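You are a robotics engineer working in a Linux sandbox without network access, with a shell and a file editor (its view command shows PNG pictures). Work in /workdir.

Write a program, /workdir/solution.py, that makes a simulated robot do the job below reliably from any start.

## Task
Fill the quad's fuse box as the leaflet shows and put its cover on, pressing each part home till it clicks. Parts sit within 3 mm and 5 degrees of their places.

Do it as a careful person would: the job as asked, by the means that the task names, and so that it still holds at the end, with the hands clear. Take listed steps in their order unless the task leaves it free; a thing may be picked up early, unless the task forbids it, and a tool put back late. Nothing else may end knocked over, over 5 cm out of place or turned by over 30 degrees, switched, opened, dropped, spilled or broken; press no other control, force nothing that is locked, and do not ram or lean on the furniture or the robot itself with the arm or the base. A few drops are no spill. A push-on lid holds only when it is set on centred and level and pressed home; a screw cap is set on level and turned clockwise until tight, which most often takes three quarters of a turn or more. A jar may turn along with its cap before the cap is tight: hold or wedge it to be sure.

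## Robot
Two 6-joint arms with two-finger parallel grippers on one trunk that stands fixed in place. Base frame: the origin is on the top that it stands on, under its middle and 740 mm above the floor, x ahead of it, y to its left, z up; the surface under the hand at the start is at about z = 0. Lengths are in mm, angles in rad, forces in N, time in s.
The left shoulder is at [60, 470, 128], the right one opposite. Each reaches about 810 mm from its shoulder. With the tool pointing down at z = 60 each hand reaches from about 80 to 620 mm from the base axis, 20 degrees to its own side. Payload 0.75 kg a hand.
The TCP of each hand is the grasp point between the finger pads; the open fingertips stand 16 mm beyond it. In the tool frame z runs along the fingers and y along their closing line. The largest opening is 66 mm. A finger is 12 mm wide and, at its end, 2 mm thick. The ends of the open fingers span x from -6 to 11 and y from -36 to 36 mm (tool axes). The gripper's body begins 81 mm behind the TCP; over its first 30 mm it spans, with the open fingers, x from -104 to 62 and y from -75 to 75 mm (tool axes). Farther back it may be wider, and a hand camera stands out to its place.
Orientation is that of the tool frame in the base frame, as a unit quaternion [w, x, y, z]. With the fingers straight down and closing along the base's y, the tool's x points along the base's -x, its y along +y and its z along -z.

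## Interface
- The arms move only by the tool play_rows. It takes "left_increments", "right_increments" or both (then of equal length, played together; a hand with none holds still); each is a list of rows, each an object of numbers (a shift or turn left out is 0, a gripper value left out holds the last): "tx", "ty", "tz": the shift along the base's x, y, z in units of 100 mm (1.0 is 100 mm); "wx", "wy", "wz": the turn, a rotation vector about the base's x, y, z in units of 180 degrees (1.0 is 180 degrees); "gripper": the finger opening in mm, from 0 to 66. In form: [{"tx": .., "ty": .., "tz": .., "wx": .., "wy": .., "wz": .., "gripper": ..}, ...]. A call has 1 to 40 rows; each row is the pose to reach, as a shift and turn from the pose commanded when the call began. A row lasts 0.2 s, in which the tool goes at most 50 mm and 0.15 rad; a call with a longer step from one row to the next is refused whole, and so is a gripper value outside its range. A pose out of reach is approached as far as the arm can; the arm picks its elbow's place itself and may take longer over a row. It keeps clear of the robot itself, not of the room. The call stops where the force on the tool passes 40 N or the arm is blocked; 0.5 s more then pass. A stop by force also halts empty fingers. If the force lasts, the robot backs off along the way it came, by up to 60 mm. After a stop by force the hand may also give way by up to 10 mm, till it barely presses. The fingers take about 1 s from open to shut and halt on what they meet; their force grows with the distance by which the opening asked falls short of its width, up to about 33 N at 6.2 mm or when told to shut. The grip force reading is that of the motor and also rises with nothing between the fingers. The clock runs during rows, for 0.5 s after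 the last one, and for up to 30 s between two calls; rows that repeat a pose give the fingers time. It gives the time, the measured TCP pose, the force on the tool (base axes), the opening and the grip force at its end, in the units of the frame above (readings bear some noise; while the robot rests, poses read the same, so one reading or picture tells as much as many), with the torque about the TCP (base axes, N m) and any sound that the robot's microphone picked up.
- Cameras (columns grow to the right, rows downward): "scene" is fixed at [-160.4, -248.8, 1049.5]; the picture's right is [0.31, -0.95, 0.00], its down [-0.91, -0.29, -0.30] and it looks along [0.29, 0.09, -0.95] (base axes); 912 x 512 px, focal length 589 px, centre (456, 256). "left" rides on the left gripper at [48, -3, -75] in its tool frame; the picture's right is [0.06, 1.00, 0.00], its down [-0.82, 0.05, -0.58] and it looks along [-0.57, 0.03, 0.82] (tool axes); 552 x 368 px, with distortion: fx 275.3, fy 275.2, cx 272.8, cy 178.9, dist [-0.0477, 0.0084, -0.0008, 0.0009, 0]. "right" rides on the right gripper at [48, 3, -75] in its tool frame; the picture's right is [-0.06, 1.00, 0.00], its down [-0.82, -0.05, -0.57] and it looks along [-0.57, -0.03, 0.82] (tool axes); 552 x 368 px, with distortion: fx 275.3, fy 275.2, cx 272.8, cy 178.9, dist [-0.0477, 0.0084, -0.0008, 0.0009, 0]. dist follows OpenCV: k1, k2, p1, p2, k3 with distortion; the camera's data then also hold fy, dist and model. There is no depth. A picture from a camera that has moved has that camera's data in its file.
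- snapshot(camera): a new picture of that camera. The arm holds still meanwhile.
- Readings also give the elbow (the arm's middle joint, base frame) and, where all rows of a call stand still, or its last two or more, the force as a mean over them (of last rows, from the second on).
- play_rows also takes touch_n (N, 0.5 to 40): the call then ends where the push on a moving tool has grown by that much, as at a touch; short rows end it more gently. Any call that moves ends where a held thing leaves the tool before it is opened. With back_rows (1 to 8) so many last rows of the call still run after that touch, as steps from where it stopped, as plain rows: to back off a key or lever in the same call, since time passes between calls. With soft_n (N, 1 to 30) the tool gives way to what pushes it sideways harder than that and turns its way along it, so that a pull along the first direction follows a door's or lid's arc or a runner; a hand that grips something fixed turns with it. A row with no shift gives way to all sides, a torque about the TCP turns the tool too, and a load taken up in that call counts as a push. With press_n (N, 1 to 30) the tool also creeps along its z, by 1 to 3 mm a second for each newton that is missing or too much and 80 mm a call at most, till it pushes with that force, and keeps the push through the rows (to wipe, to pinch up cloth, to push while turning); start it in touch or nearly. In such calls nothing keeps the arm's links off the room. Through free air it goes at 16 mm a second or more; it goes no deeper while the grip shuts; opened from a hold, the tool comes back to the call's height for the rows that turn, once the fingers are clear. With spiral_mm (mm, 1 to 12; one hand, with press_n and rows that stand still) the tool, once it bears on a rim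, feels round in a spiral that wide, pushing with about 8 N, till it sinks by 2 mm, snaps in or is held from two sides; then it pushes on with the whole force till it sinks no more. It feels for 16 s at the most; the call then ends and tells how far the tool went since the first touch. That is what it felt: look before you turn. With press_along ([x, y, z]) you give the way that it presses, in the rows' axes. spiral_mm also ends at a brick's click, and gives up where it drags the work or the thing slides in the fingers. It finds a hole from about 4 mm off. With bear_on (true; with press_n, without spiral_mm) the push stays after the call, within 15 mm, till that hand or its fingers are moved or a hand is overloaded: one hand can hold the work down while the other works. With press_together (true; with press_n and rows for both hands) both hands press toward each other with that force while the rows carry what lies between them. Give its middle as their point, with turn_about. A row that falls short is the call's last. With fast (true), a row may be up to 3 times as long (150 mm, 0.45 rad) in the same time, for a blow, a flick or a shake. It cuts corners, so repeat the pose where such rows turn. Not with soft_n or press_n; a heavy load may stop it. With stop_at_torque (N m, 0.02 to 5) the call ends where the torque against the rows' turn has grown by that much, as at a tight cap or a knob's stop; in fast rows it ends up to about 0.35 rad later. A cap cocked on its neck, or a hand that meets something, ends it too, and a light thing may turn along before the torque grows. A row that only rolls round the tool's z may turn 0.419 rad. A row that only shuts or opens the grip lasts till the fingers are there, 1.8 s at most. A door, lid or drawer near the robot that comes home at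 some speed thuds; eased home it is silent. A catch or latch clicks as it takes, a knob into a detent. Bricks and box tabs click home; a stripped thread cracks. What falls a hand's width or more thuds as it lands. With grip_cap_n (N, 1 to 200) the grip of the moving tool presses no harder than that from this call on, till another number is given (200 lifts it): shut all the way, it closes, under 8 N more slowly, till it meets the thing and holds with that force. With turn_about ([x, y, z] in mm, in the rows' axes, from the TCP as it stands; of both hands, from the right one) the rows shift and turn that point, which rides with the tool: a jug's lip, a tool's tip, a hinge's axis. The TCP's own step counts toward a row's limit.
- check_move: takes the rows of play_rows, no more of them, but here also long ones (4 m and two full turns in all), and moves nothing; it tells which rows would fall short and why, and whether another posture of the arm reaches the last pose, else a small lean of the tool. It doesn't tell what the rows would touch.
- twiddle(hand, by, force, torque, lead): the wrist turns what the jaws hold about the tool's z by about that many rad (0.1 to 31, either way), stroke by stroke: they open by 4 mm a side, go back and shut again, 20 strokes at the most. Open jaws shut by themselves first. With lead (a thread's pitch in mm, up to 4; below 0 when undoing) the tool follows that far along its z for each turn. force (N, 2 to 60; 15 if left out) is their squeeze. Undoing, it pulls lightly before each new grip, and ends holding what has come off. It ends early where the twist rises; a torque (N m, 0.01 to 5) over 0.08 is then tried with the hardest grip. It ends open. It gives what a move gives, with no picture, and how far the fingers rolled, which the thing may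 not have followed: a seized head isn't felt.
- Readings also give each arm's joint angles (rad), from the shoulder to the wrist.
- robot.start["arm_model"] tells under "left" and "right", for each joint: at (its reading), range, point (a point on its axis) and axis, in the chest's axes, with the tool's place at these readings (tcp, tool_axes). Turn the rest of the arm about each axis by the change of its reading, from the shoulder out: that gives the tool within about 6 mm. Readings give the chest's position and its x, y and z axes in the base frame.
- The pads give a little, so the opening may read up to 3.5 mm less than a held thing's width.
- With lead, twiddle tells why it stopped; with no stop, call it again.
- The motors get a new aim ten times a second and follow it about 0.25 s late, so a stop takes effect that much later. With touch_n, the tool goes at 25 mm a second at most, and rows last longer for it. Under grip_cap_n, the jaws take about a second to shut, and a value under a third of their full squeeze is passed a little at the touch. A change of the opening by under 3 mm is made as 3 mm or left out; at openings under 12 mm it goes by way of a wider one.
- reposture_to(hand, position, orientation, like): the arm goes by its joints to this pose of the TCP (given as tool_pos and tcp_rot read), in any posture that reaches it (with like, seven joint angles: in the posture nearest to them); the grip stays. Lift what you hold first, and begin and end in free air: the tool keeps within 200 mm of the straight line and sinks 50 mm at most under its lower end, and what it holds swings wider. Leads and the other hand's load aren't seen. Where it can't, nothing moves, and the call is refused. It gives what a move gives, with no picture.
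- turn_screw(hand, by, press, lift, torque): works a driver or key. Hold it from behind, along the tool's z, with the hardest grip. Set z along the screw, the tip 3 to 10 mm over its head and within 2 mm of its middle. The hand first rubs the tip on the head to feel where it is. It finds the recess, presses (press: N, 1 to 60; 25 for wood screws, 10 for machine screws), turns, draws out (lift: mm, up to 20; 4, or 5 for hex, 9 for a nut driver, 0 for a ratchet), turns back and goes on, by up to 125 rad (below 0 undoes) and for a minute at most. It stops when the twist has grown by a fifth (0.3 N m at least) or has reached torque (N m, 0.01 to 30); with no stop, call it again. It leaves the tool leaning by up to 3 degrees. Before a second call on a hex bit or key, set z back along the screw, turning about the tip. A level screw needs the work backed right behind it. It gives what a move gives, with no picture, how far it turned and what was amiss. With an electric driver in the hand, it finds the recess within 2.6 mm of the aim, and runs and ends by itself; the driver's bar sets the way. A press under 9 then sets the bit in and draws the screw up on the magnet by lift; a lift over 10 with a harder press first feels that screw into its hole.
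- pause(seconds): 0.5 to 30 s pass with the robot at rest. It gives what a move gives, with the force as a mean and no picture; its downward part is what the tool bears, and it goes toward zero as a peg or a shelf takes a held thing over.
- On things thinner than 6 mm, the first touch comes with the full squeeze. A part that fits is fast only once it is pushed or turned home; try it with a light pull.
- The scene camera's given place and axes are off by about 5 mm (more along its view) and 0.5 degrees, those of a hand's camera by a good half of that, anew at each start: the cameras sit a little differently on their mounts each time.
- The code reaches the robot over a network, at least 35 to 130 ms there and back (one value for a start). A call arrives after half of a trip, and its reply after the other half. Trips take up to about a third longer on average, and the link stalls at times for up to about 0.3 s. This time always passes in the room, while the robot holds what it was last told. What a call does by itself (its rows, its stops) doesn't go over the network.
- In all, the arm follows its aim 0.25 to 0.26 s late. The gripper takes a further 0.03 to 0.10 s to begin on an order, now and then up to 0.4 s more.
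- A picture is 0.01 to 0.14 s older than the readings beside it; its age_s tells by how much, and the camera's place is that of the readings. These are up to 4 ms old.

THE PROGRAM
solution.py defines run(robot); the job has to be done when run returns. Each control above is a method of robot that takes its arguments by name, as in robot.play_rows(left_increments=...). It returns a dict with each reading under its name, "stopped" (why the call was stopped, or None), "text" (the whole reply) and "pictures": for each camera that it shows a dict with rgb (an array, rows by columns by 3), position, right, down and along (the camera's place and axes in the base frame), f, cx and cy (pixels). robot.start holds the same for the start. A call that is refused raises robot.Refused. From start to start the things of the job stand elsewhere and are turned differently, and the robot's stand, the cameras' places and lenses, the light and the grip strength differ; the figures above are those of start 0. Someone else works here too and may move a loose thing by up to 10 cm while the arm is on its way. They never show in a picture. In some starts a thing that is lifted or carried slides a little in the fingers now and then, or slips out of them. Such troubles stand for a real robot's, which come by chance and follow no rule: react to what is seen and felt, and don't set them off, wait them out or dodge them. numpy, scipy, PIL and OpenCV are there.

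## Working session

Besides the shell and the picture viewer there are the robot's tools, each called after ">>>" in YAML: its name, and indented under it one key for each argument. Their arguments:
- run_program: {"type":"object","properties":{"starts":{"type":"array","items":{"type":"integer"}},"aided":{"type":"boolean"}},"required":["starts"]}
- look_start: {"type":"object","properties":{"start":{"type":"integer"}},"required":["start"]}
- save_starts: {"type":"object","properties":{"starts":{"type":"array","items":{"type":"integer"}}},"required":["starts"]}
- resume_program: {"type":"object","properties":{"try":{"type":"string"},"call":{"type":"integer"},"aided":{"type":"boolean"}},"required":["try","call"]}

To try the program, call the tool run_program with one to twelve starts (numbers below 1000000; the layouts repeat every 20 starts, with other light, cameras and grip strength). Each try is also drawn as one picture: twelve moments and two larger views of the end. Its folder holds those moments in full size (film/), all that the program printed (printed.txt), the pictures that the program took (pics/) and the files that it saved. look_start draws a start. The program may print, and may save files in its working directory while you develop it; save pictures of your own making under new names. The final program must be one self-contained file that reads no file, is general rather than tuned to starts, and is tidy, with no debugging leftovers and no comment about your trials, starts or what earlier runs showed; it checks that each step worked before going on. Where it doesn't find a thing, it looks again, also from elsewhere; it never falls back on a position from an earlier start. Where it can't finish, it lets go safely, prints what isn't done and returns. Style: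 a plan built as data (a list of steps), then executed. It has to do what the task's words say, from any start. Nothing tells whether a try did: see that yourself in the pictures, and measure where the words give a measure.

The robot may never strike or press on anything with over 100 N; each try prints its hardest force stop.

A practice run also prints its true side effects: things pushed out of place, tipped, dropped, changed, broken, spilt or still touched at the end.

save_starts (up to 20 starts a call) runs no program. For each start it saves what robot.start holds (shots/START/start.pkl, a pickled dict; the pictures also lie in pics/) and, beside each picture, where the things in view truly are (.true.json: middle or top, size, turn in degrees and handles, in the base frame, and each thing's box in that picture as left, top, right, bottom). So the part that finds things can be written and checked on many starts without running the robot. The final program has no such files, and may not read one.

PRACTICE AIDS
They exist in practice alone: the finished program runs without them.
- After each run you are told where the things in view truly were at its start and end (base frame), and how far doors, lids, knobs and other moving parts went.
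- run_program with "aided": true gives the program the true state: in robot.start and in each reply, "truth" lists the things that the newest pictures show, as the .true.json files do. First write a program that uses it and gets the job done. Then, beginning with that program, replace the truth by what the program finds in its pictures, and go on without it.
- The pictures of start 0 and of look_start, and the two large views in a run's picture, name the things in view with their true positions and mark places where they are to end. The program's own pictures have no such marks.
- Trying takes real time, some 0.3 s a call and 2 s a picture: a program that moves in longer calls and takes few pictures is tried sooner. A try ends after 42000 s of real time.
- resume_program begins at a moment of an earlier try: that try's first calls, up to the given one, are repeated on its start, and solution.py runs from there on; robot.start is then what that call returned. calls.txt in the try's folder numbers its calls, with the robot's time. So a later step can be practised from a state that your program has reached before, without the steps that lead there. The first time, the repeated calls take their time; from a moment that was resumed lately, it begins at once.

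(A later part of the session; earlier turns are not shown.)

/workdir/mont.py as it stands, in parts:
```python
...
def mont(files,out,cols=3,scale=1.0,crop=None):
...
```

```bash
cd /workdir && for s in 1020 1021; do echo == $s; grep -v -E " (sink|hover|feel|survey|relaxed|clicked) |see fuse box|see relay rack" runs/030_start$s/notes.txt | awk '/colours down/{l=$0;next} {if(l)print l; l=""; print}' | cut -c1-210; done
```

```text
== 1020
21 lifted [ -21. -152.] h 45.2 [ 0.1 -0.1 0.3] [ 1. 1. -3.] ([103.0, -281.0, 87.0], 0, -90.0)
60 lifted [ -19.2 -209.6] h 45.7 [ 0.5 -0.8 -0.1] [ 0. 0. -3.] ([103.0, -338.0, 87.0], 0, -90.0)
110 SHORT an: row 3 (row 3: joint 5 at its end (1 is at the shoulder); short by 12.0 mm and 0.017 rad)
112 colours spot -38 [242. -99.] 129 0.0 664
113 colours spot 52 [242. 55.] -174 0.003 821
117 strays [ 96. -332. 297.] [('S', 169, -217, -3, 66, 4), ('P', 176, -215, -12, -24, 10)] [([158.0, -212.0, 17.0], 93, -109.0), ([128.0, -129.0, 40.0], 1, -90.0)]
121 strays [ 140. -277. 196.] [('S', 168, -216, -9, 69, 8)] [([158.0, -212.0, 17.0], 93, -109.0), ([128.0, -129.0, 40.0], 1, -90.0)]
121 colours options [ 3. 2.8 3.5 3.7 3.8 4. 4.6 4. 3.9 4.5 4. 5.2 13.4 14.4 13.2 15.8]
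126 see dropped relay m 0.24 w 4 sl 0/0 [-0.4 -0.6 6. -0.4 -0.2 -1. ]
130 see dropped relay m 0.19 w 4 sl 0/0 [ 0.5 -0.4 -0.3 -0.1 -1.1 0. ]
132 see dropped relay m 0.08 w 4 sl 0/0 [ 1.6 -0.9 -2.8 -0.3 -2.9 1.4]
146 colours down [-0. 0.3 13. ] [-1. -2. 11.]
153 strays [ 209. -160. 198.] [('H', 252, -89, -8, 39, 2)] []
156 see dropped relay m 0.34 w 4 sl 0/0 [-3.8 -0.8 3. -1.6 1.5 0.7]
159 see dropped relay m 0.34 w 4 sl 0/0 [ 0. -0.4 -0.1 -0.8 -0.8 0.1]
161 see dropped relay m 0.42 w 4 sl 0/0 [ 0.1 1.1 0.3 3. 0.2 -0.4]
178 colours down [-0.3 0.4 3.3] [-3. -6. 9.]
185 strays [218. -14. 200.] [('S', 245, 60, -13, -174, 2), ('P', 247, 62, -17, 6, 1)] [([243.0, 50.0, 14.0], 90, 7.0), ([128.0, -129.0, 40.0], 1, -90.0)]
185 colours options [1.2 1.4 1.7 1.7 2.1 2.8 2.6 3.2 5.4 6.3 5.8 6.7 1.8 2.9 2.1 4. ]
190 see dropped relay m 0.72 w 4 sl 0/0 [ 3.4 0.9 4. 0.5 -0.2 0.5]
194 see dropped relay m 0.60 w 4 sl 0/0 [-0.3 -1.3 -0.4 -3.1 1.4 -0.8]
196 see dropped relay m 0.38 w 4 sl 0/0 [-0.6 1.5 2. 3.6 1.2 -1. ]
219 colours down [ 0.1 0.6 -6.2] [0. 1. 8.]
226 strays [ 208. -161. 200.] [('S', 243, -98, -13, 128, 4), ('S', 247, -89, -23, -51, 8), ('P', 242, -96, -14, -52, 3)] [([234.0, -105.0, 14.0], 90, -49.0), ([128.0, -129.0, 40.0], 1, -90.0)]
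229 see dropped relay m 0.38 w 4 sl 0/0 [-1.5 8.6 8.1 7.8 -2. 1.7]
232 see dropped relay m 0.20 w 4 sl 0/0 [-0.2 0.2 1.2 0.1 0.5 0.1]
234 see dropped relay m 0.37 w 4 sl 0/0 [-0. 2.9 -3.8 3.5 0.6 0.1]
238 SHORT an: row 9 (row 9: joint 5 at its end (1 is at the shoulder); short by 8.0 mm and 0.0 rad)
253 colours down [ 0.9 1. -2.8] [-0. -0. 10.]
260 strays [218. -15. 194.] [('P', 248, 58, 3, 94, 5), ('S', 245, 52, 17, 4, 7), ('S', 244, 54, 11, -82, 10)] [([243.0, 55.0, 18.0], 0, 8.0), ([128.0, -129.0, 40.0], 1, -90.0)]
260 colours options [1.8 2.1 2.3 2.4 1.1 1.4 1.6 1.7 1.8 2.4 2. 2.7 5.2 5.8 5.4 6.1]
265 see dropped relay m 0.84 w 4 sl 0/0 [-0.3 2.4 -0.4 2.9 4.8 2.8]
268 see dropped relay m 0.87 w 4 sl 0/0 [-0.4 0.7 1.1 -0.2 -1.2 0.9]
270 see dropped relay m 0.71 w 4 sl 0/0 [ 0.2 -0.1 0.3 -0.8 0. -0.7]
277 fault it slipped out of the fingers
280 colours spot -38 [242. -99.] 129 0.0 664
281 colours spot 52 [242. 55.] -174 0.003 820
285 strays [218. -7. 196.] [('H', 211, 152, -6, -13, 0)] [([206.0, 149.0, 18.0], 180, -11.0), ([128.0, -129.0, 40.0], 1, -90.0)]
289 strays [ 96. -332. 298.] [] [([206.0, 149.0, 18.0], 180, -11.0), ([128.0, -129.0, 40.0], 1, -90.0)]
293 strays [ 122. -184. 296.] [('H', 215, 129, 7, 78, 11)] [([206.0, 149.0, 18.0], 180, -11.0), ([128.0, -129.0, 40.0], 1, -90.0)]
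299 strays [191. 46. 182.] [('H', 208, 152, -6, -13, 1), ('P', 209, 153, -7, -14, 7)] [([206.0, 149.0, 18.0], 180, -11.0), ([128.0, -129.0, 40.0], 1, -90.0)]
299 colours options [10.7 10.5 11.5 10.7 1.5 1.7 2.4 2.3 2.2 2.6 3.1 3.3 2. 3.5 1.9 4.9]
312 see dropped relay m 0.35 w 4 sl 0/0 [-0.4 0.1 -0. 0. 0.8 0.1]
317 see dropped relay m 0.34 w 4 sl 0/0 [-0.2 -0.1 0.6 -0.1 -0.4 -0.1]
320 see dropped relay m 0.33 w 4 sl 0/0 [-0.5 0.5 0.2 2.7 0.3 -0.1]
342 colours down [-0.1 1.7 -5.2] [ 2. 1. 15.]
349 strays [ 212. -158. 200.] [('H', 249, -95, -8, 74, 2)] []
349 colours options [ 1.4 2.3 2.2 3. 1.6 2.4 2. 3. 2.3 3.6 3.4 4.2 8. 9.2 7.8 11.7]
354 see dropped relay m 0.64 w 4 sl 0/0 [-2.7 0.3 2.4 1.6 -0.3 -0.3]
357 see dropped relay m 0.57 w 4 sl 0/0 [ 0.4 0.1 0.3 -0.6 -0.1 0.2]
359 see dropped relay m 0.38 w 4 sl 0/0 [-0.1 -0.1 -0.2 0.3 0.2 -0.2]
379 colours down [ 0.5 0.6 -2.9] [-2. -1. 15.]
386 strays [ 210. -157. 200.] [('H', 243, -97, -4, 38, 2)] []
389 see dropped relay m 0.38 w 4 sl 0/0 [-2.2 -1.2 -0.9 -4.1 2.9 0.8]
393 see dropped relay m 0.29 w 4 sl 0/0 [-0. -0.1 -0.5 -0.1 -0.6 0. ]
395 see dropped relay m 0.35 w 4 sl 0/0 [ 0.4 1.1 0.2 2.2 -0.2 -0.5]
415 colours down [-0.2 0.5 -2. ] [1. 1. 9.]
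422 strays [219. -15. 200.] [('S', 244, 60, -12, -175, 2), ('S', 247, 72, -24, 5, 10)] [([242.0, 49.0, 14.0], 90, -173.0), ([128.0, -129.0, 40.0], 1, -90.0)]
422 colours options [1.6 1.6 2.2 2. 2.2 3.2 3. 3.4 5.5 7.2 6.5 8. 1.9 3.8 2.9 4.9]
428 see dropped relay m 0.70 w 4 sl 0/0 [ 2.4 0. 2. 0.1 1.1 -0.3]
433 see dropped relay m 0.54 w 4 sl 0/0 [-0.7 0.5 1.3 1.7 1.8 -0.6]
436 see dropped relay m 0.54 w 4 sl 0/0 [ 0.4 0.4 1.3 -1.1 -0.7 0.6]
456 colours down [0.7 0.6 8.4] [-1. -5. 11.]
463 strays [ 208. -160. 201.] [('S', 243, -96, -13, 128, 5), ('S', 245, -91, -13, -51, 8), ('P', 243, -93, -19, -52, 2)] [([234.0, -104.0, 14.0], 90, 130.0), ([128.0, -129.0, 40.0], 1, -90.0)]
466 see dropped relay m 0.61 w 4 sl 0/0 [-2.3 5.9 7.3 0.3 -0.6 1.5]
469 see dropped relay m 0.62 w 4 sl 0/0 [-0.5 -0.5 0.2 -0.1 -0. -0.1]
472 see dropped relay m 0.61 w 4 sl 0/0 [ 1.9 -0.1 -0.3 -0.1 -3.4 -1. ]
493 colours down [ 0.5 0.5 -2. ] [ 2. 2. 11.]
500 strays [218. -14. 196.] [('P', 247, 54, 3, -86, 1), ('S', 244, 52, 14, -83, 12)] [([244.0, 52.0, 18.0], 0, -174.0), ([128.0, -129.0, 40.0], 1, -90.0)]
500 colours options [3. 3. 3.4 3.5 5.2 5.7 5.7 5.8 1.2 1.7 2.7 1.8 1.7 1.9 2. 2.4]
505 see dropped relay m 0.99 w 4 sl 0/0 [ 1.2 0.5 1.2 1.7 1.9 -0.5]
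509 see dropped relay m 0.97 w 4 sl 0/0 [ 0.1 -0.9 1.6 -1. -0.7 0.5]
511 see dropped relay m 0.91 w 4 sl 0/0 [-0.5 0. -0.5 -1.6 0.5 0.6]
518 fault it slipped out of the fingers
521 colours spot -38 [242. -99.] 129 0.0 664
522 colours spot 52 [242. 55.] -174 0.003 821
526 strays [219. -5. 197.] [('P', 318, 44, -29, 137, 7)] [([303.0, 49.0, 14.0], 90, -40.0), ([128.0, -129.0, 40.0], 1, -90.0)]
530 strays [ 97. -333. 297.] [] [([303.0, 49.0, 14.0], 90, -40.0), ([128.0, -129.0, 40.0], 1, -90.0)]
534 strays [ 123. -184. 296.] [('S', 316, 40, -5, 49, 1), ('S', 318, 38, -5, -131, 2), ('P', 309, 26, 11, -39, 4)] [([303.0, 49.0, 14.0], 90, -40.0), ([128.0, -129.0, 40.0], 1, -90.0)]
540 strays [275. -35. 183.] [('S', 308, 48, -4, 49, 2), ('S', 310, 47, -5, -132, 1)] [([303.0, 49.0, 14.0], 90, -40.0), ([128.0, -129.0, 40.0], 1, -90.0)]
540 colours options [2.2 1.9 2.6 2.3 2. 2.7 2.2 2.7 2.3 2.9 2.3 4.7 7.8 8.4 8.3 9.3]
545 see dropped relay m 0.93 w 4 sl 0/0 [-2. -1.3 -2.7 0.8 -1. -1.2]
549 see dropped relay m 0.87 w 4 sl 0/0 [-0.9 -0.5 1.5 -1.2 2.2 -0. ]
551 see dropped relay m 0.83 w 4 sl 0/0 [-0.7 -2.1 -2.7 -3.2 1.5 -1.2]
574 colours down [-0.7 0.3 -7.2] [-1. 1. 7.]
581 strays [ 210. -159. 199.] [('S', 245, -95, -11, 128, 5), ('S', 251, -90, -14, -53, 12)] [([236.0, -102.0, 14.0], 90, 41.0), ([128.0, -129.0, 40.0], 1, -90.0)]
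584 see dropped relay m 0.55 w 4 sl 0/0 [-3. 6. 4.8 1.9 1.9 2.1]
587 see dropped relay m 0.56 w 4 sl 0/0 [-0.1 -0. 0.8 -0.1 -0.2 -0.1]
589 see dropped relay m 0.69 w 4 sl 0/0 [ 1.1 -0.2 -0.7 -0.7 -2.3 -0.4]
608 colours down [0.3 0.8 0.4] [ 1. -1. 8.]
615 strays [219. -15. 197.] [('P', 246, 56, 7, 4, 2), ('S', 243, 54, 16, -84, 10)] [([243.0, 56.0, 18.0], 0, -83.0), ([128.0, -129.0, 40.0], 1, -90.0)]
622 see dropped relay m 0.83 w 4 sl 0/0 [-1.6 5.2 -3.7 -2.7 1.4 0.8]
625 see dropped relay m 0.83 w 4 sl 0/0 [-0.2 -1.6 1.1 1. -0.5 -0.7]
627 see dropped relay m 0.73 w 4 sl 0/0 [-0.4 0.3 0.7 0.1 0.5 0.4]
633 lifted [106.7 225.7] h 39.6 [-0.8 -0.5 7.3] [ 0. -1. -3.] ([244.0, 58.0, 78.0], 1, -83.0)
== 1021
21 lifted [ -18.5 -152.9] h 47.9 [-0.1 -0.6 -0.8] [ 0. 1. -3.] ([109.0, -282.0, 87.0], 1, -91.0)
60 lifted [ -21.6 -212.6] h 48.9 [ 0.1 -1.2 -0.1] [ 0. 1. -3.] ([105.0, -342.0, 86.0], 1, -90.0)
106 SHORT an: row 3 (row 3: joint 5 at its end (1 is at the shoulder); short by 12.0 mm and 0.017 rad)
108 colours spot -38 [242. -99.] 179 0.007 666
109 colours spot 52 [242. 55.] -174 0.003 829
113 strays [ 95. -335. 292.] [('P', 239, -224, -15, 11, 3), ('S', 231, -230, 5, 10, 9)] [([254.0, -235.0, 14.0], 90, 103.0), ([128.0, -129.0, 41.0], 1, -90.0)]
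117 strays [ 196. -271. 194.] [('P', 240, -231, -1, 13, 6)] [([254.0, -235.0, 14.0], 90, 103.0), ([128.0, -129.0, 41.0], 1, -90.0)]
124 see dropped relay m 0.38 w 4 sl 0/0 [ 13.3 11.2 -11.6 -1.8 -4.8 -0.6]
127 see dropped relay m 0.32 w 4 sl 0/0 [-6.4 -4. 1.7 0.9 1.7 1.9]
129 see dropped relay m 0.22 w 4 sl 0/0 [-1.4 -4.9 3.5 -1.1 -2.1 4.4]
130 fault stopped in row 3 (right hand): the force on the tool passed its limit at 49 N (the readings are from after the stop); the commanded pose is now the measured one
133 colours spot -38 [242. -99.] 179 0.007 666
134 colours spot 52 [264. 44.] -177 0.003 829
138 strays [ 197. -279. 193.] [('S', 239, -232, -4, -70, 4), ('P', 237, -234, -1, -71, 11)] [([245.0, -237.0, 14.0], 90, 112.0), ([128.0, -129.0, 41.0], 1, -90.0)]
138 colours options [5.2 5.7 5.4 5.6 4.6 5.8 4.4 6.3 3.8 5. 4.2 3.5 3.6 3.1 4.1 3.5]
143 see dropped relay m 0.63 w 4 sl 0/0 [ 4.8 -4.2 7.7 -2.4 -3.8 0.5]
146 see dropped relay m 0.66 w 4 sl 0/0 [ 0.6 0.1 -1.4 -0.6 -0.2 0. ]
148 see dropped relay m 0.76 w 4 sl 0/0 [-1.2 0.4 -1.9 -1.5 3.9 0.3]
163 colours down [0.4 0.3 5.5] [1. 1. 9.]
170 strays [ 212. -156. 194.] [('S', 240, -92, -2, 179, 2), ('S', 244, -82, -13, -2, 8)] [([245.0, -104.0, 14.0], 90, -1.0), ([128.0, -129.0, 41.0], 1, -90.0)]
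173 see dropped relay m 0.73 w 4 sl 0/0 [-0.4 3.4 -0.2 -0.3 -1.5 -0.1]
176 see dropped relay m 0.70 w 4 sl 0/0 [-0.3 0.4 0.8 -0.3 0.2 -0.1]
179 see dropped relay m 0.61 w 4 sl 0/0 [-1. 0.6 -0.1 -0.4 -0. -0.5]
197 colours down [0.7 0.8 4.4] [-1. -4. 8.]
204 strays [232. -16. 191.] [('P', 249, 47, 9, 96, 4), ('S', 248, 47, 16, -82, 10), ('S', 249, 37, 14, -174, 3)] [([252.0, 44.0, 18.0], 0, 6.0), ([128.0, -129.0, 41.0], 1, -90.0)]
204 colours options [2.8 2.2 2.3 2.8 1.1 1.5 1.7 1.9 2.3 2.5 2.2 3.5 5.3 5.5 5.1 6.2]
209 see dropped relay m 0.96 w 4 sl 0/0 [-0.2 -0.7 1. -0.3 -2.4 0.9]
213 see dropped relay m 0.77 w 4 sl 0/0 [-0.9 -0.8 -0.6 1.4 2.5 -0.5]
215 see dropped relay m 0.77 w 4 sl 0/0 [-1.1 -0.3 1.3 0.4 -1. -0.5]
236 colours down [-0.8 0.8 2.8] [-1. 2. 7.]
243 strays [238. -10. 195.] [('P', 266, 51, 12, 0, 1), ('S', 266, 48, 16, -1, 10), ('S', 267, 52, 13, -88, 8), ('S', 266, 42, 16, -179, 4)] [([270.0, 48.0, 18.0], 0, -90.0), ([128.0, -129.0, 41.0], 1, -90.0)]
250 see dropped relay m 0.86 w 4 sl 0/0 [ 3.9 3.6 -1. -0.1 0.1 -0.5]
253 see dropped relay m 0.82 w 4 sl 0/0 [ 1.2 -1.3 0.4 -0.5 -0.1 -0.7]
255 see dropped relay m 0.73 w 4 sl 0/0 [ 0.3 -1.4 0.8 2.1 0.4 0.6]
261 lifted [143.7 213. ] h 37.8 [-0.2 -1.1 1.2] [ 0. 2. -2.] ([271.0, 49.0, 80.0], 1, -89.0)
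```

```bash
cd /workdir && cat mont.py; cat calls.py; python calls.py 030_start1020 269 279 | cut -c1-230; python calls.py 030_start1020 131 148 | cut -c1-230; python - <<'E'
from mont import mont
import cv2,glob
L=lambda s,ns:[cv2.imread(glob.glob(f'runs/030_start{s}/d{n:03d}_*')[0])[...,::-1] for n in ns]
ims=L(1020,(121,126,130,132,153,270))+L(1021,(117,124,129))
mont([cv2.resize(i,None,fx=.5,fy=.5,interpolation=cv2.INTER_AREA) for i in ims],'v/a.png',3,1)
E
```

```text
import sys
from PIL import Image, ImageDraw
def mont(files,out,cols=3,scale=1.0,crop=None):
    ims=[]
    for f in files:
        im=Image.open(f).convert('RGB') if isinstance(f,str) else Image.fromarray(f)
        if crop: im=im.crop(crop)
        im=im.resize((int(im.width*scale),int(im.height*scale)),Image.LANCZOS)
        if isinstance(f,str): ImageDraw.Draw(im).text((3,3),f.split('/')[-1],fill=(255,255,0))
        ims.append(im)
    w=max(i.width for i in ims);h=max(i.height for i in ims)
    cols=min(cols,len(ims))
    W=Image.new('RGB',(w*cols,h*((len(ims)+cols-1)//cols)))
    for i,im in enumerate(ims): W.paste(im,((i%cols)*w,(i//cols)*h))
    W.save(out)
if __name__=='__main__':
    mont(sys.argv[4:],sys.argv[1],int(sys.argv[2]),float(sys.argv[3]))
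import pickle,sys,numpy as np
run=sys.argv[1]; a,b=int(sys.argv[2]),int(sys.argv[3])
start,log=pickle.load(open(f'runs/{run}/log.pkl','rb'))
for i in range(a-1,min(b,len(log))):
    n,k,r=log[i]
    if n=='play_rows':
        s=[x for x in k if 'incre' in x][0].split('_')[0]; print(i+1,s,len(k[s+'_increments']),np.round(r[s+'_tool_pos']),np.round(r[s+'_tcp_rot'],2),np.round(r[s+'_force']),r[s+'_opening'],r.get('heard') or '',(r['stopped'] or '')[:150])
    elif n=='check_move': print(i+1,'check',list(k)[0][:5],r['text'][:130])
    else: print(i+1,n,k)
269 right 4 [244.  57.  42.] [ 0.01  0.75 -0.66  0.04] [1. 2. 1.] 42.1  
270 snapshot {'camera': 'right'}
271 right 3 [242.  59.  30.] [ 0.01  0.75 -0.66  0.04] [-0. -1.  1.] 42.1  
272 right 2 [243.  61.  29.] [ 0.    0.74 -0.67  0.04] [ 2.  8. -1.] 42.1  
273 right 2 [243.  58.  28.] [ 0.01  0.75 -0.66  0.04] [ 1.  2. -2.] 42.1  
274 right 2 [245.  61.  32.] [ 0.    0.74 -0.67  0.04] [ 1. -1. -1.] 42.1  
275 right 2 [243.  61.  31.] [ 0.    0.74 -0.67  0.04] [2. 8. 0.] 42.1  
276 right 1 [242.  60.  30.] [ 0.    0.75 -0.66  0.04] [ 2.  6. -1.] 27.0  
277 right 10 [242.  63. 105.] [ 0.    0.75 -0.66  0.04] [1. 6. 1.] 0.0  stopped in row 10 (right hand): the held thing left the tool; the commanded pose is now the measured one
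278 right 4 [242.  63. 118.] [ 0.01  0.75 -0.66  0.04] [-3. -8. -2.] 0.0  
279 right 6 [239.  54. 159.] [ 0.    0.75 -0.66  0.04] [ 1.  3. -2.] 0.0  
131 right 4 [ 162. -216.   36.] [-0.05  0.19  0.98  0.04] [-0.  1.  1.] 41.9  
132 snapshot {'camera': 'right'}
133 right 3 [ 164. -215.   19.] [-0.05  0.17  0.98  0.06] [-0.  1.  2.] 41.9  
134 right 1 [ 164. -216.   18.] [-0.05  0.17  0.98  0.06] [-0. -1. 11.] 27.0  
135 right 11 [ 165. -216.  107.] [-0.05  0.17  0.98  0.06] [-0.  1. -4.] 27.3  
136 right 22 [ 203. -157.  142.] [-0.   -0.54  0.84  0.01] [-2. -4. -2.] 27.3  
137 right 9 [ 240. -100.  103.] [-0.12 -0.33  0.94 -0.05] [-2. -4. -1.] 27.3  
138 right 7 [241. -99.  49.] [-0.12 -0.33  0.94 -0.04] [0. 1. 1.] 27.3  
139 right 3 [ 241. -101.   45.] [-0.12 -0.33  0.94 -0.04] [ 4.  5. -2.] 27.3  
140 right 3 [241. -99.  44.] [-0.12 -0.33  0.94 -0.04] [-1. -4.  1.] 27.3  
141 right 3 [ 240. -100.   42.] [-0.12 -0.33  0.94 -0.04] [-0.  0.  0.] 27.3  
142 right 3 [ 241. -101.   40.] [-0.12 -0.33  0.94 -0.04] [0. 1. 1.] 27.3  
143 right 3 [241. -99.  39.] [-0.12 -0.33  0.94 -0.04] [-3. -5.  1.] 27.3  
144 right 3 [241. -99.  39.] [-0.12 -0.33  0.94 -0.04] [3. 6. 3.] 27.3  
145 right 3 [ 241. -100.   39.] [-0.12 -0.33  0.94 -0.04] [ 0. -1.  8.] 27.3  
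146 right 3 [ 241. -100.   39.] [-0.12 -0.33  0.94 -0.04] [-1. -2. 12.] 27.3  
147 right 2 [ 241. -100.   39.] [-0.12 -0.33  0.94 -0.04] [1. 2. 1.] 27.3  
148 right 1 [ 241. -100.   39.] [-0.12 -0.33  0.94 -0.04] [ 2.  2. -0.] 56.2  
```

View /workdir/v/a.png

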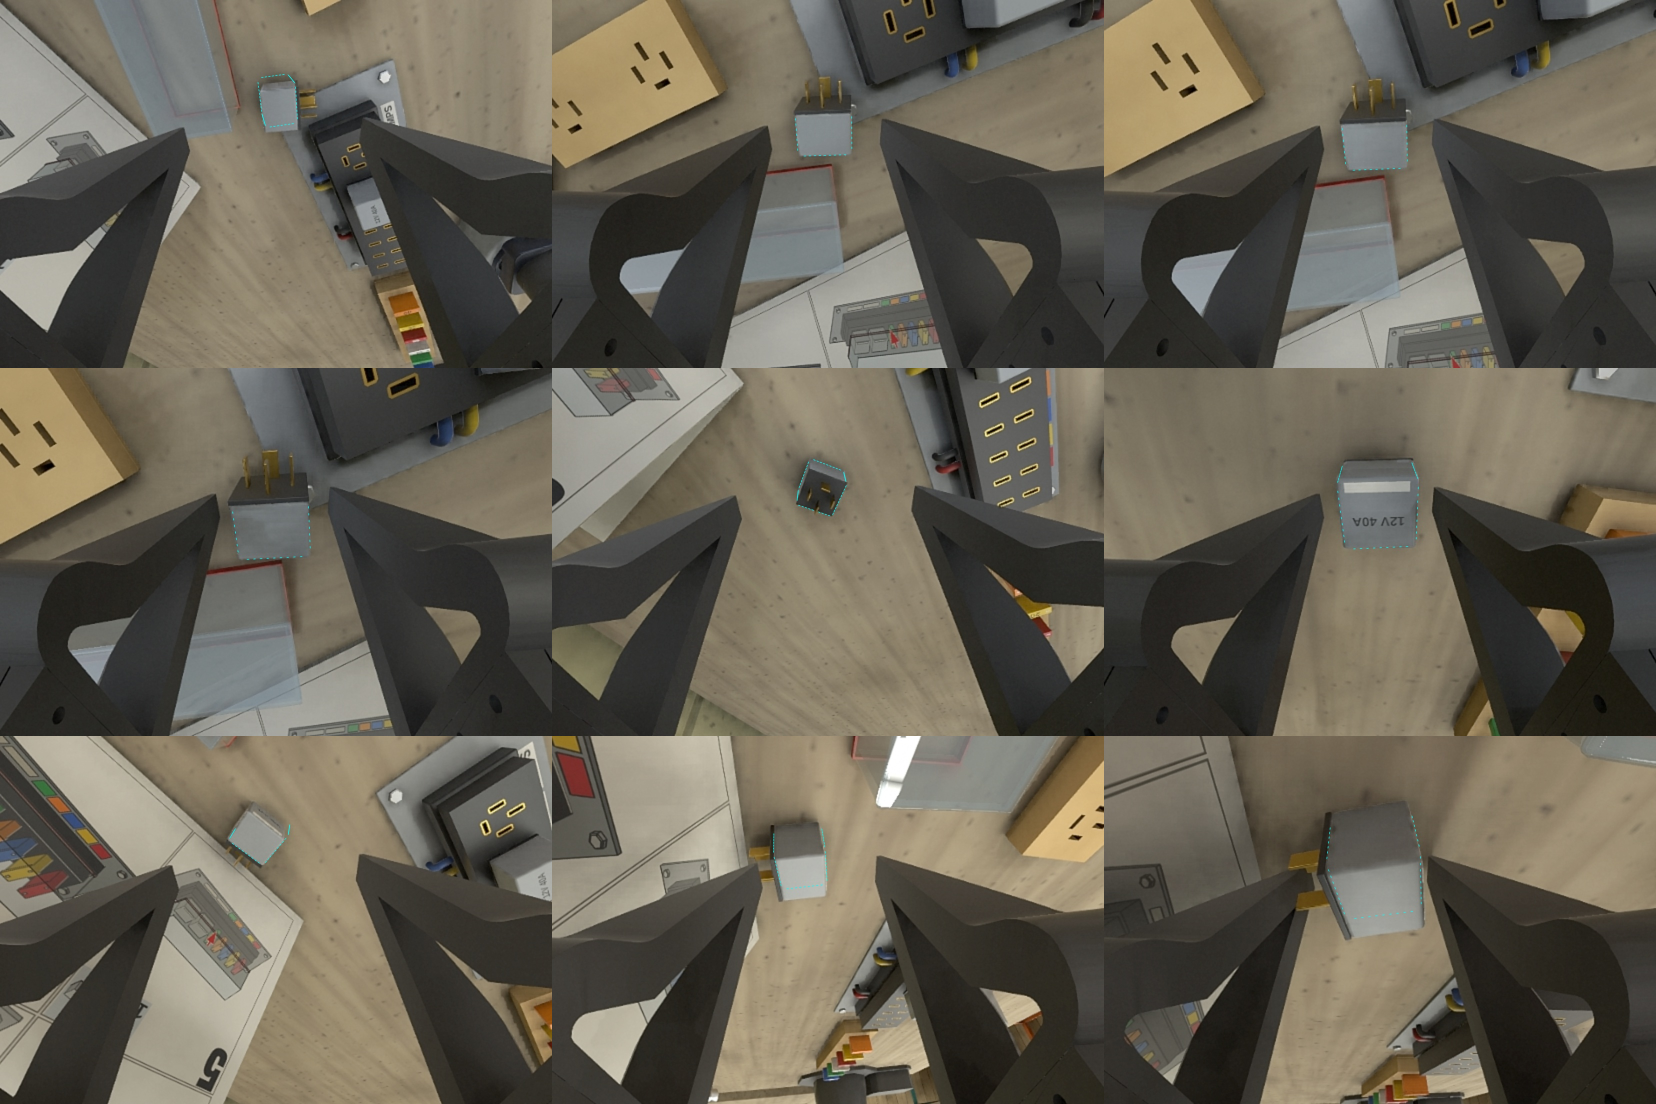

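```bash
cd /workdir && for s in 1025; do echo == $s; grep -v -E " (survey) |see fuse box|see relay rack" runs/030_start$s/notes.txt | awk '/colours down/{l=$0;next} {if(l)print l; l=""; print}' | awk '$1>100' | cut -c1-200; done; grep -E "strays|spot" runs/030_start1031/notes.txt | cut -c1-200
```

```text
== 1025
102 strays [ 217. -322. 288.] [('S', 201, -290, 19, -6, 12), ('S', 203, -288, 20, -96, 10), ('H', 203, -288, 15, 84, 2), ('S', 202, -290, 19, 173, 7)] [([202.0, -270.0, 37.0], 0, -95.0), ([228.0, -129
106 strays [ 160. -335. 190.] [] [([202.0, -270.0, 37.0], 0, -95.0), ([228.0, -129.0, 40.0], 0, -90.0)]
110 strays [ 163. -332. 191.] [('S', 216, -292, 9, 175, 6)] [([202.0, -270.0, 37.0], 0, -95.0), ([228.0, -129.0, 40.0], 0, -90.0)]
110 colours options [3.5 3.5 3.9 3.5 5.6 6. 6.3 6.2 7. 7.6 7.4 8.3 5. 6.7 5. 8.5]
115 see dropped relay m -0.12 w 4 sl 0/0 [ 0.2 2.7 10.6 -1.4 -0.6 -1.4]
115 see dropped relay m -0.04 w 18 sl 0/0 [-1.5 2.1 10.5 -3. 3.9 -4. ]
115 fault the dropped relay isn't where it was seen
118 colours spot -38 [ 330. -143.] 140 0.028 664
119 colours spot 52 [ 110. -110.] 147 0.021 850
123 strays [ 173. -335. 189.] [('S', 212, -292, 13, 176, 7)] [([202.0, -270.0, 37.0], 0, -95.0), ([228.0, -129.0, 40.0], 0, -90.0)]
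123 colours options [4. 3.4 3.9 4. 5.6 6.2 6.5 6.7 7.4 7.6 7.5 8.9 5.5 7. 5. 8.8]
128 see dropped relay m -0.04 w 4 sl 0/0 [-7.7 -2.9 9.8 -0.3 0.7 -1.5]
128 see dropped relay m 0.28 w 18 sl 0/0 [-5.5 -6.3 21.3 -5.9 0.3 -3. ]
131 see dropped relay m 0.18 w 4 sl 0/0 [ 1.1 1.1 -1.2 -0.8 -0.1 -0.1]
133 see dropped relay m 0.35 w 4 sl 0/0 [-0.2 3.2 -1.4 4.1 0.7 1.5]
145 colours down [-0.7 -0.3 12.5] [1. 1. 9.]
152 strays [ 291. -182. 191.] [('P', 331, -145, 11, -38, 4), ('S', 329, -149, 26, 50, 12), ('S', 327, -147, 26, -128, 9)] [([327.0, -125.0, 18.0], 0, -128.0), ([228.0, -129.0, 40.0], 0, -90.0)]
159 see dropped relay m 0.66 w 4 sl 0/0 [-1.3 2.5 -5.2 -3.7 0.5 0.1]
162 see dropped relay m 0.46 w 4 sl 0/0 [-1.7 1.4 2.1 4.2 1. 1.6]
164 see dropped relay m 0.44 w 4 sl 0/0 [-0.3 2.4 -1.6 -3.7 0.4 -1.6]
171 feel lamps relay s 0.82 [ 0.1 -2.8 5.1 -0.1 0.7 -1.2] 27.2
171 lifted [99.3 48.2] h 44.9 [ 0.3 -0.7 -40.1] [ 0. -0. -2.] ([329.0, -120.0, 78.0], 0, -129.0)
175 feel lamps relay s 0.85 [-0. -3. 5.4 -0.4 1.1 -1.2] 27.2
175 hover [ -1.8 -10.5] h 62.1 [-0.6 0.3 -0.1] [ 2. 3. -1.] ([226.0, -174.0, 102.0], 1, -90.0)
177 feel lamps relay s 0.84 S [-0. -2.9 5.4 0.3 1.1 -1.2] 27.2
177 hover [ 0.5 -6.6] h 43.8 [0.5 0.2 0.1] [0. 0. 2.] ([228.0, -170.0, 85.0], 1, -90.0)
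179 feel lamps relay s 0.81 S [-0. -2.9 5.4 0.3 1.1 -1.2] 27.2
179 hover [-0.7 -2.2] h 25.4 [ 0.3 -0.2 -0.5] [1. 1. 2.] ([227.0, -166.0, 66.0], 0, -90.0)
184 feel lamps relay s 0.73 S [-0.1 -3. 5.4 -0.2 1.3 -1.1] 27.2
184 hover [-0.2 0. ] h 16.5 [-0.2 -0.3 0.4] [ 2. 2. -2.] ([228.0, -164.0, 57.0], 0, -89.0)
185 sink [0. 0.] [ 0.5 -1.5] h 15.9 [ 0.1 0. -0.1] [0. 1. 1.] ([229.0, -166.0, 57.0], 0, -90.0)
186 sink [0. 0.] [-0.5 -0.4] h 14.6 [-0.2 0.1 -0.2] [-1. -3. -0.] ([228.0, -164.0, 55.0], 0, -90.0)
187 sink [0. 0.] [0.2 0.4] h 13.3 [ 0.2 -0.2 -0.3] [1. 1. 1.] ([228.0, -164.0, 54.0], 0, -90.0)
188 sink [0. 0.] [-1.4 0.1] h 11.8 [0.1 0.1 0.2] [-0. 0. 1.] ([227.0, -164.0, 52.0], 0, -90.0)
189 sink [0. 0.] [-0.2 0.9] h 12.1 [-0. 0.1 -0.1] [-2. -2. -1.] ([228.0, -163.0, 53.0], 0, -90.0)
190 sink [0. 0.] [ 1.1 -0.1] h 11.4 [-0. -0.2 0.5] [ 2. 2. -1.] ([229.0, -164.0, 52.0], 0, -89.0)
191 sink [0. 0.] [-1.3 -0.4] h 10.3 [-0.3 0. -0. ] [ 2. 2. -0.] ([227.0, -165.0, 51.0], 0, -90.0)
192 sink [0. 0.] [-0.5 0.6] h 9.2 [ 0.1 0.1 -0.3] [-0. 2. 2.] ([228.0, -164.0, 50.0], 0, -90.0)
193 sink [0. 0.] [0.2 1.4] h 8.8 [ 0.4 -0.2 0. ] [-2. 4. 3.] ([228.0, -163.0, 49.0], 0, -90.0)
194 sink [0. 0.] [0. 1.1] h 8.7 [ 0.2 0.1 -0.3] [-0. 5. 1.] ([228.0, -163.0, 49.0], 0, -90.0)
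195 sink [0. 0.] [0.1 0.9] h 8.7 [ 0.1 -0. 0.2] [1. 8. 2.] ([228.0, -163.0, 49.0], 0, -90.0)
196 sink [0. 1.] [0.4 1.1] h 8.1 [ 0.1 -0. 0.2] [1. 8. 4.] ([228.0, -163.0, 49.0], 0, -90.0)
197 sink [0. 1.1] [0.2 1.3] h 7.1 [ 0.1 -0.1 0.2] [2. 7. 6.] ([228.0, -163.0, 48.0], 0, -90.0)
198 sink [0. 1.1] [0.3 1.3] h 6.7 [ 0.2 -0.3 -0.3] [2. 8. 7.] ([228.0, -163.0, 47.0], 0, -90.0)
199 feel lamps relay s 0.71 S [-0.2 -2.9 5.4 0.2 1.3 -1. ] 27.2
200 sink [0.2 1.3] [0.1 1.9] h 5.5 [-0.1 0. -0.1] [-2. 3. 7.] ([228.0, -163.0, 46.0], 0, -90.0)
201 sink [0.1 1.5] [0.1 1.8] h 5.0 [0.1 0.3 0.5] [-0. 4. 13.] ([228.0, -163.0, 45.0], 0, -90.0)
202 sink [0.1 1.5] [0.4 1.7] h 4.2 [ 0.1 0.1 -0.5] [ 1. 5. 15.] ([228.0, -163.0, 45.0], 0, -90.0)
203 sink [0.2 1.5] [0.4 1.7] h 4.0 [ 0.1 -0.1 -0.2] [-0. 5. 16.] ([228.0, -163.0, 44.0], 0, -90.0)
204 sink [0.3 1.5] [0.4 2. ] h 3.7 [ 0.3 -0.1 0.3] [-1. 5. 17.] ([228.0, -163.0, 44.0], 0, -90.0)
205 sink [0.3 1.5] [0.4 1.8] h 3.7 [ 0.1 -0.1 0.3] [-2. 3. 16.] ([228.0, -163.0, 44.0], 0, -90.0)
206 sink [0.3 1.5] [0.4 1.8] h 3.6 [ 0.2 -0.2 0.2] [-2. 2. 20.] ([228.0, -163.0, 44.0], 0, -90.0)
207 sink [0.3 1.5] [0.3 1.8] h 3.4 [ 0. -0.2 -0.4] [-1. 3. 19.] ([228.0, -163.0, 44.0], 0, -90.0)
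208 sink [0.2 1.5] [0.3 1.8] h 3.1 [ 0.2 -0.1 -0.1] [ 1. 9. 20.] ([228.0, -163.0, 44.0], 0, -90.0)
209 sink [0.2 1.9] [0.5 1.7] h 1.9 [ 0.1 -0. 0.1] [ 1. 9. 26.] ([228.0, -163.0, 42.0], 0, -90.0)
210 sink [0.3 1.7] [0.5 1.7] h 1.9 [ 0.1 -0. 0.1] [-1. 5. 30.] ([228.0, -163.0, 42.0], 0, -90.0)
211 sink [0.3 1.7] [0.1 1.9] h 1.5 [0.2 0.1 0.1] [-1. 1. 38.] ([228.0, -163.0, 42.0], 0, -90.0) at 42 N (the readings are from after the stop); the commanded pose is now the measured one
212 relaxed [0.1 1.8] h 1.3 [ 0.3 0.1 -0. ] [ 9. 19. -13.] ([228.0, -163.0, 42.0], 1, -90.0)
212 fault it doesn't click
218 feel lamps relay s 0.77 [ 0.1 0.3 1.6 11.5 -0.6 -0.9] 26.9
218 hover [0.9 0.8] h 58.3 [11.6 -1.3 0.8] [0. 0. 1.] ([228.0, -167.0, 99.0], 11, -89.0)
220 feel lamps relay s 0.82 S [ 0.3 0.3 1.6 11.6 -1. -0.9] 26.9
220 hover [-1.9 -8.9] h 40.0 [0.2 0.7 0. ] [-3. -3. -1.] ([226.0, -172.0, 81.0], 1, -90.0)
222 feel lamps relay s 0.76 S [ 0.1 0.3 1.6 11.6 -0.6 -0.9] 26.9
222 hover [-0.2 -1.3] h 26.1 [-0.2 -0.2 -0.1] [ 0. -2. 1.] ([228.0, -164.0, 67.0], 1, -90.0)
225 feel lamps relay s 0.72 S [ 0. 0.3 1.6 11.8 -0.4 -0.9] 26.9
225 hover [ 0.2 -0.6] h 15.8 [-0.1 0.3 -0.3] [-2. -3. -0.] ([228.0, -164.0, 56.0], 1, -90.0)
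226 sink [0. 0.] [ 0.7 -0.6] h 13.1 [ 0.1 0.2 -0.1] [1. 1. 1.] ([228.0, -164.0, 54.0], 1, -90.0)
227 sink [0. 0.] [-0.2 -0.4] h 11.7 [-0.2 -0. -0.1] [-0. -1. 0.] ([227.0, -164.0, 52.0], 1, -90.0)
228 sink [0. 0.] [-0.9 0.2] h 10.8 [-0.3 0.2 0.4] [-1. -1. 1.] ([227.0, -164.0, 51.0], 1, -90.0)
229 sink [0. 0.] [1.7 1.9] h 10.0 [ 0.5 -0.2 -0.5] [ 2. 3. -1.] ([229.0, -162.0, 51.0], 0, -90.0)
230 sink [0. 0.] [-0.5 0.5] h 10.2 [ 0.1 -0.2 0.3] [ 2. 3. -1.] ([227.0, -163.0, 51.0], 0, -90.0)
231 sink [0. 0.] [0.3 0.6] h 8.8 [ 0.2 0.1 -0.1] [1. 3. 2.] ([228.0, -163.0, 49.0], 0, -90.0)
232 sink [0. 0.] [0.2 1. ] h 8.1 [ 0.3 -0.2 -0.2] [2. 4. 3.] ([228.0, -163.0, 49.0], 0, -90.0)
233 sink [0. 0.] [0.3 0.9] h 7.9 [ 0.1 -0.2 0.3] [2. 7. 3.] ([228.0, -163.0, 49.0], 0, -90.0)
234 sink [0. 0.] [0.3 0.9] h 7.7 [ 0.4 -0.1 0.2] [4. 9. 5.] ([228.0, -163.0, 48.0], 0, -90.0)
235 sink [0. 1.] [0.5 1.1] h 5.8 [ 0.1 -0. 0. ] [2. 4. 6.] ([228.0, -163.0, 47.0], 1, -90.0)
236 feel lamps relay s 0.74 S [ 0.1 0.3 1.7 11.8 -0.5 -0.8] 26.9
237 sink [0.4 1.1] [0.6 1. ] h 5.8 [-0.2 -0.2 -0.1] [1. 3. 6.] ([228.0, -163.0, 47.0], 1, -90.0)
238 sink [0.4 1. ] [0.4 1.2] h 5.1 [-0.1 0.3 0.1] [ 3. 6. 12.] ([228.0, -163.0, 46.0], 1, -90.0)
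239 sink [0.4 1.1] [0.4 1.3] h 4.7 [0.1 0.3 0.1] [ 4. 6. 14.] ([228.0, -163.0, 45.0], 1, -90.0)
240 sink [0.4 1.2] [0.5 1.1] h 4.0 [ 0. -0.3 -0.1] [ 4. 6. 16.] ([228.0, -163.0, 44.0], 0, -90.0)
241 sink [0.4 1.1] [0.3 1.3] h 4.0 [ 0.2 -0.1 -0.1] [-0. 2. 11.] ([228.0, -163.0, 44.0], 0, -90.0)
242 sink [0.3 1.2] [0.3 1.2] h 4.0 [ 0.2 0. -0.1] [ 1. 2. 14.] ([228.0, -163.0, 44.0], 0, -90.0)
243 sink [0.3 1.2] [0.4 1.2] h 4.0 [-0.1 -0.2 0. ] [ 2. 1. 16.] ([228.0, -163.0, 44.0], 1, -90.0)
244 sink [0.4 1.1] [0.5 1.2] h 3.7 [-0.1 0.1 0.2] [ 2. 5. 20.] ([228.0, -163.0, 44.0], 1, -90.0)
245 sink [0.4 1.1] [0.8 1.2] h 1.3 [ 0.1 -0. -0.3] [ 2. 7. 18.] ([228.0, -163.0, 42.0], 0, -90.0)
246 sink [0.5 1.1] [0.9 1.1] h 0.8 [ 0.1 -0.1 0. ] [ 4. 9. 19.] ([228.0, -163.0, 41.0], 0, -90.0)
247 sink [0.6 1.2] [0.6 1.1] h 0.7 [ 0.2 0. -0.1] [ 3. 7. 20.] snap ([228.0, -163.0, 41.0], 0, -90.0)
248 relaxed [0.3 1.4] h 0.4 [ 0.2 0. -0.1] [-2. -1. -5.] ([228.0, -163.0, 41.0], 0, -90.0)
249 feel lamps relay s 0.74 S [ 0.1 0.2 1.8 11.8 -0.6 -0.7] 26.8
249 clicked [0.3 1.4] h 0.4 [ 0.2 0. -0.1] [-2. -1. -5.] ([228.0, -163.0, 41.0], 0, -90.0)
114 colours spot -38 [110. -33.] 148 0.0 662
115 colours spot 52 [165. -22.] -168 0.028 849
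119 strays [ 242. -382. 288.] [('S', 265, -297, 0, 169, 3), ('S', 263, -301, 4, 168, 5), ('P', 265, -297, 0, -11, 4)] [([265.0, -280.0, 14.0], 90, 80.0), ([278.0, -179.0, 40.0], 1, -90.0)]
123 strays [ 220. -335. 190.] [('S', 262, -300, 9, 170, 7)] [([265.0, -280.0, 14.0], 90, 80.0), ([278.0, -179.0, 40.0], 1, -90.0)]
161 strays [104. -91. 192.] [('S', 118, -34, 1, -32, 3), ('P', 114, -35, -1, -120, 5), ('S', 242, -74, 24, 178, 13)] [([115.0, -23.0, 14.0], 90, 58.0), ([278.0, -179.0, 40.0], 1, -90.0)]
195 strays [ 108. -102. 192.] [('S', 115, -41, -2, 167, 0), ('P', 261, -58, -11, -90, 15)] [([109.0, -42.0, 14.0], 90, -104.0), ([278.0, -179.0, 40.0], 1, -90.0)]
232 strays [153. -78. 193.] [('P', 180, -21, 6, -173, 9), ('S', 177, -24, 24, -80, 10), ('S', 179, -23, 8, 2, 15)] [([173.0, -16.0, 18.0], 0, 99.0), ([278.0, -179.0, 40.0], 1, -90.0)]
269 strays [144. -78. 192.] [('P', 166, -20, 3, -4, 6), ('S', 163, -26, 12, -5, 6)] [([158.0, -18.0, 18.0], 0, -94.0), ([278.0, -179.0, 40.0], 1, -90.0)]
```

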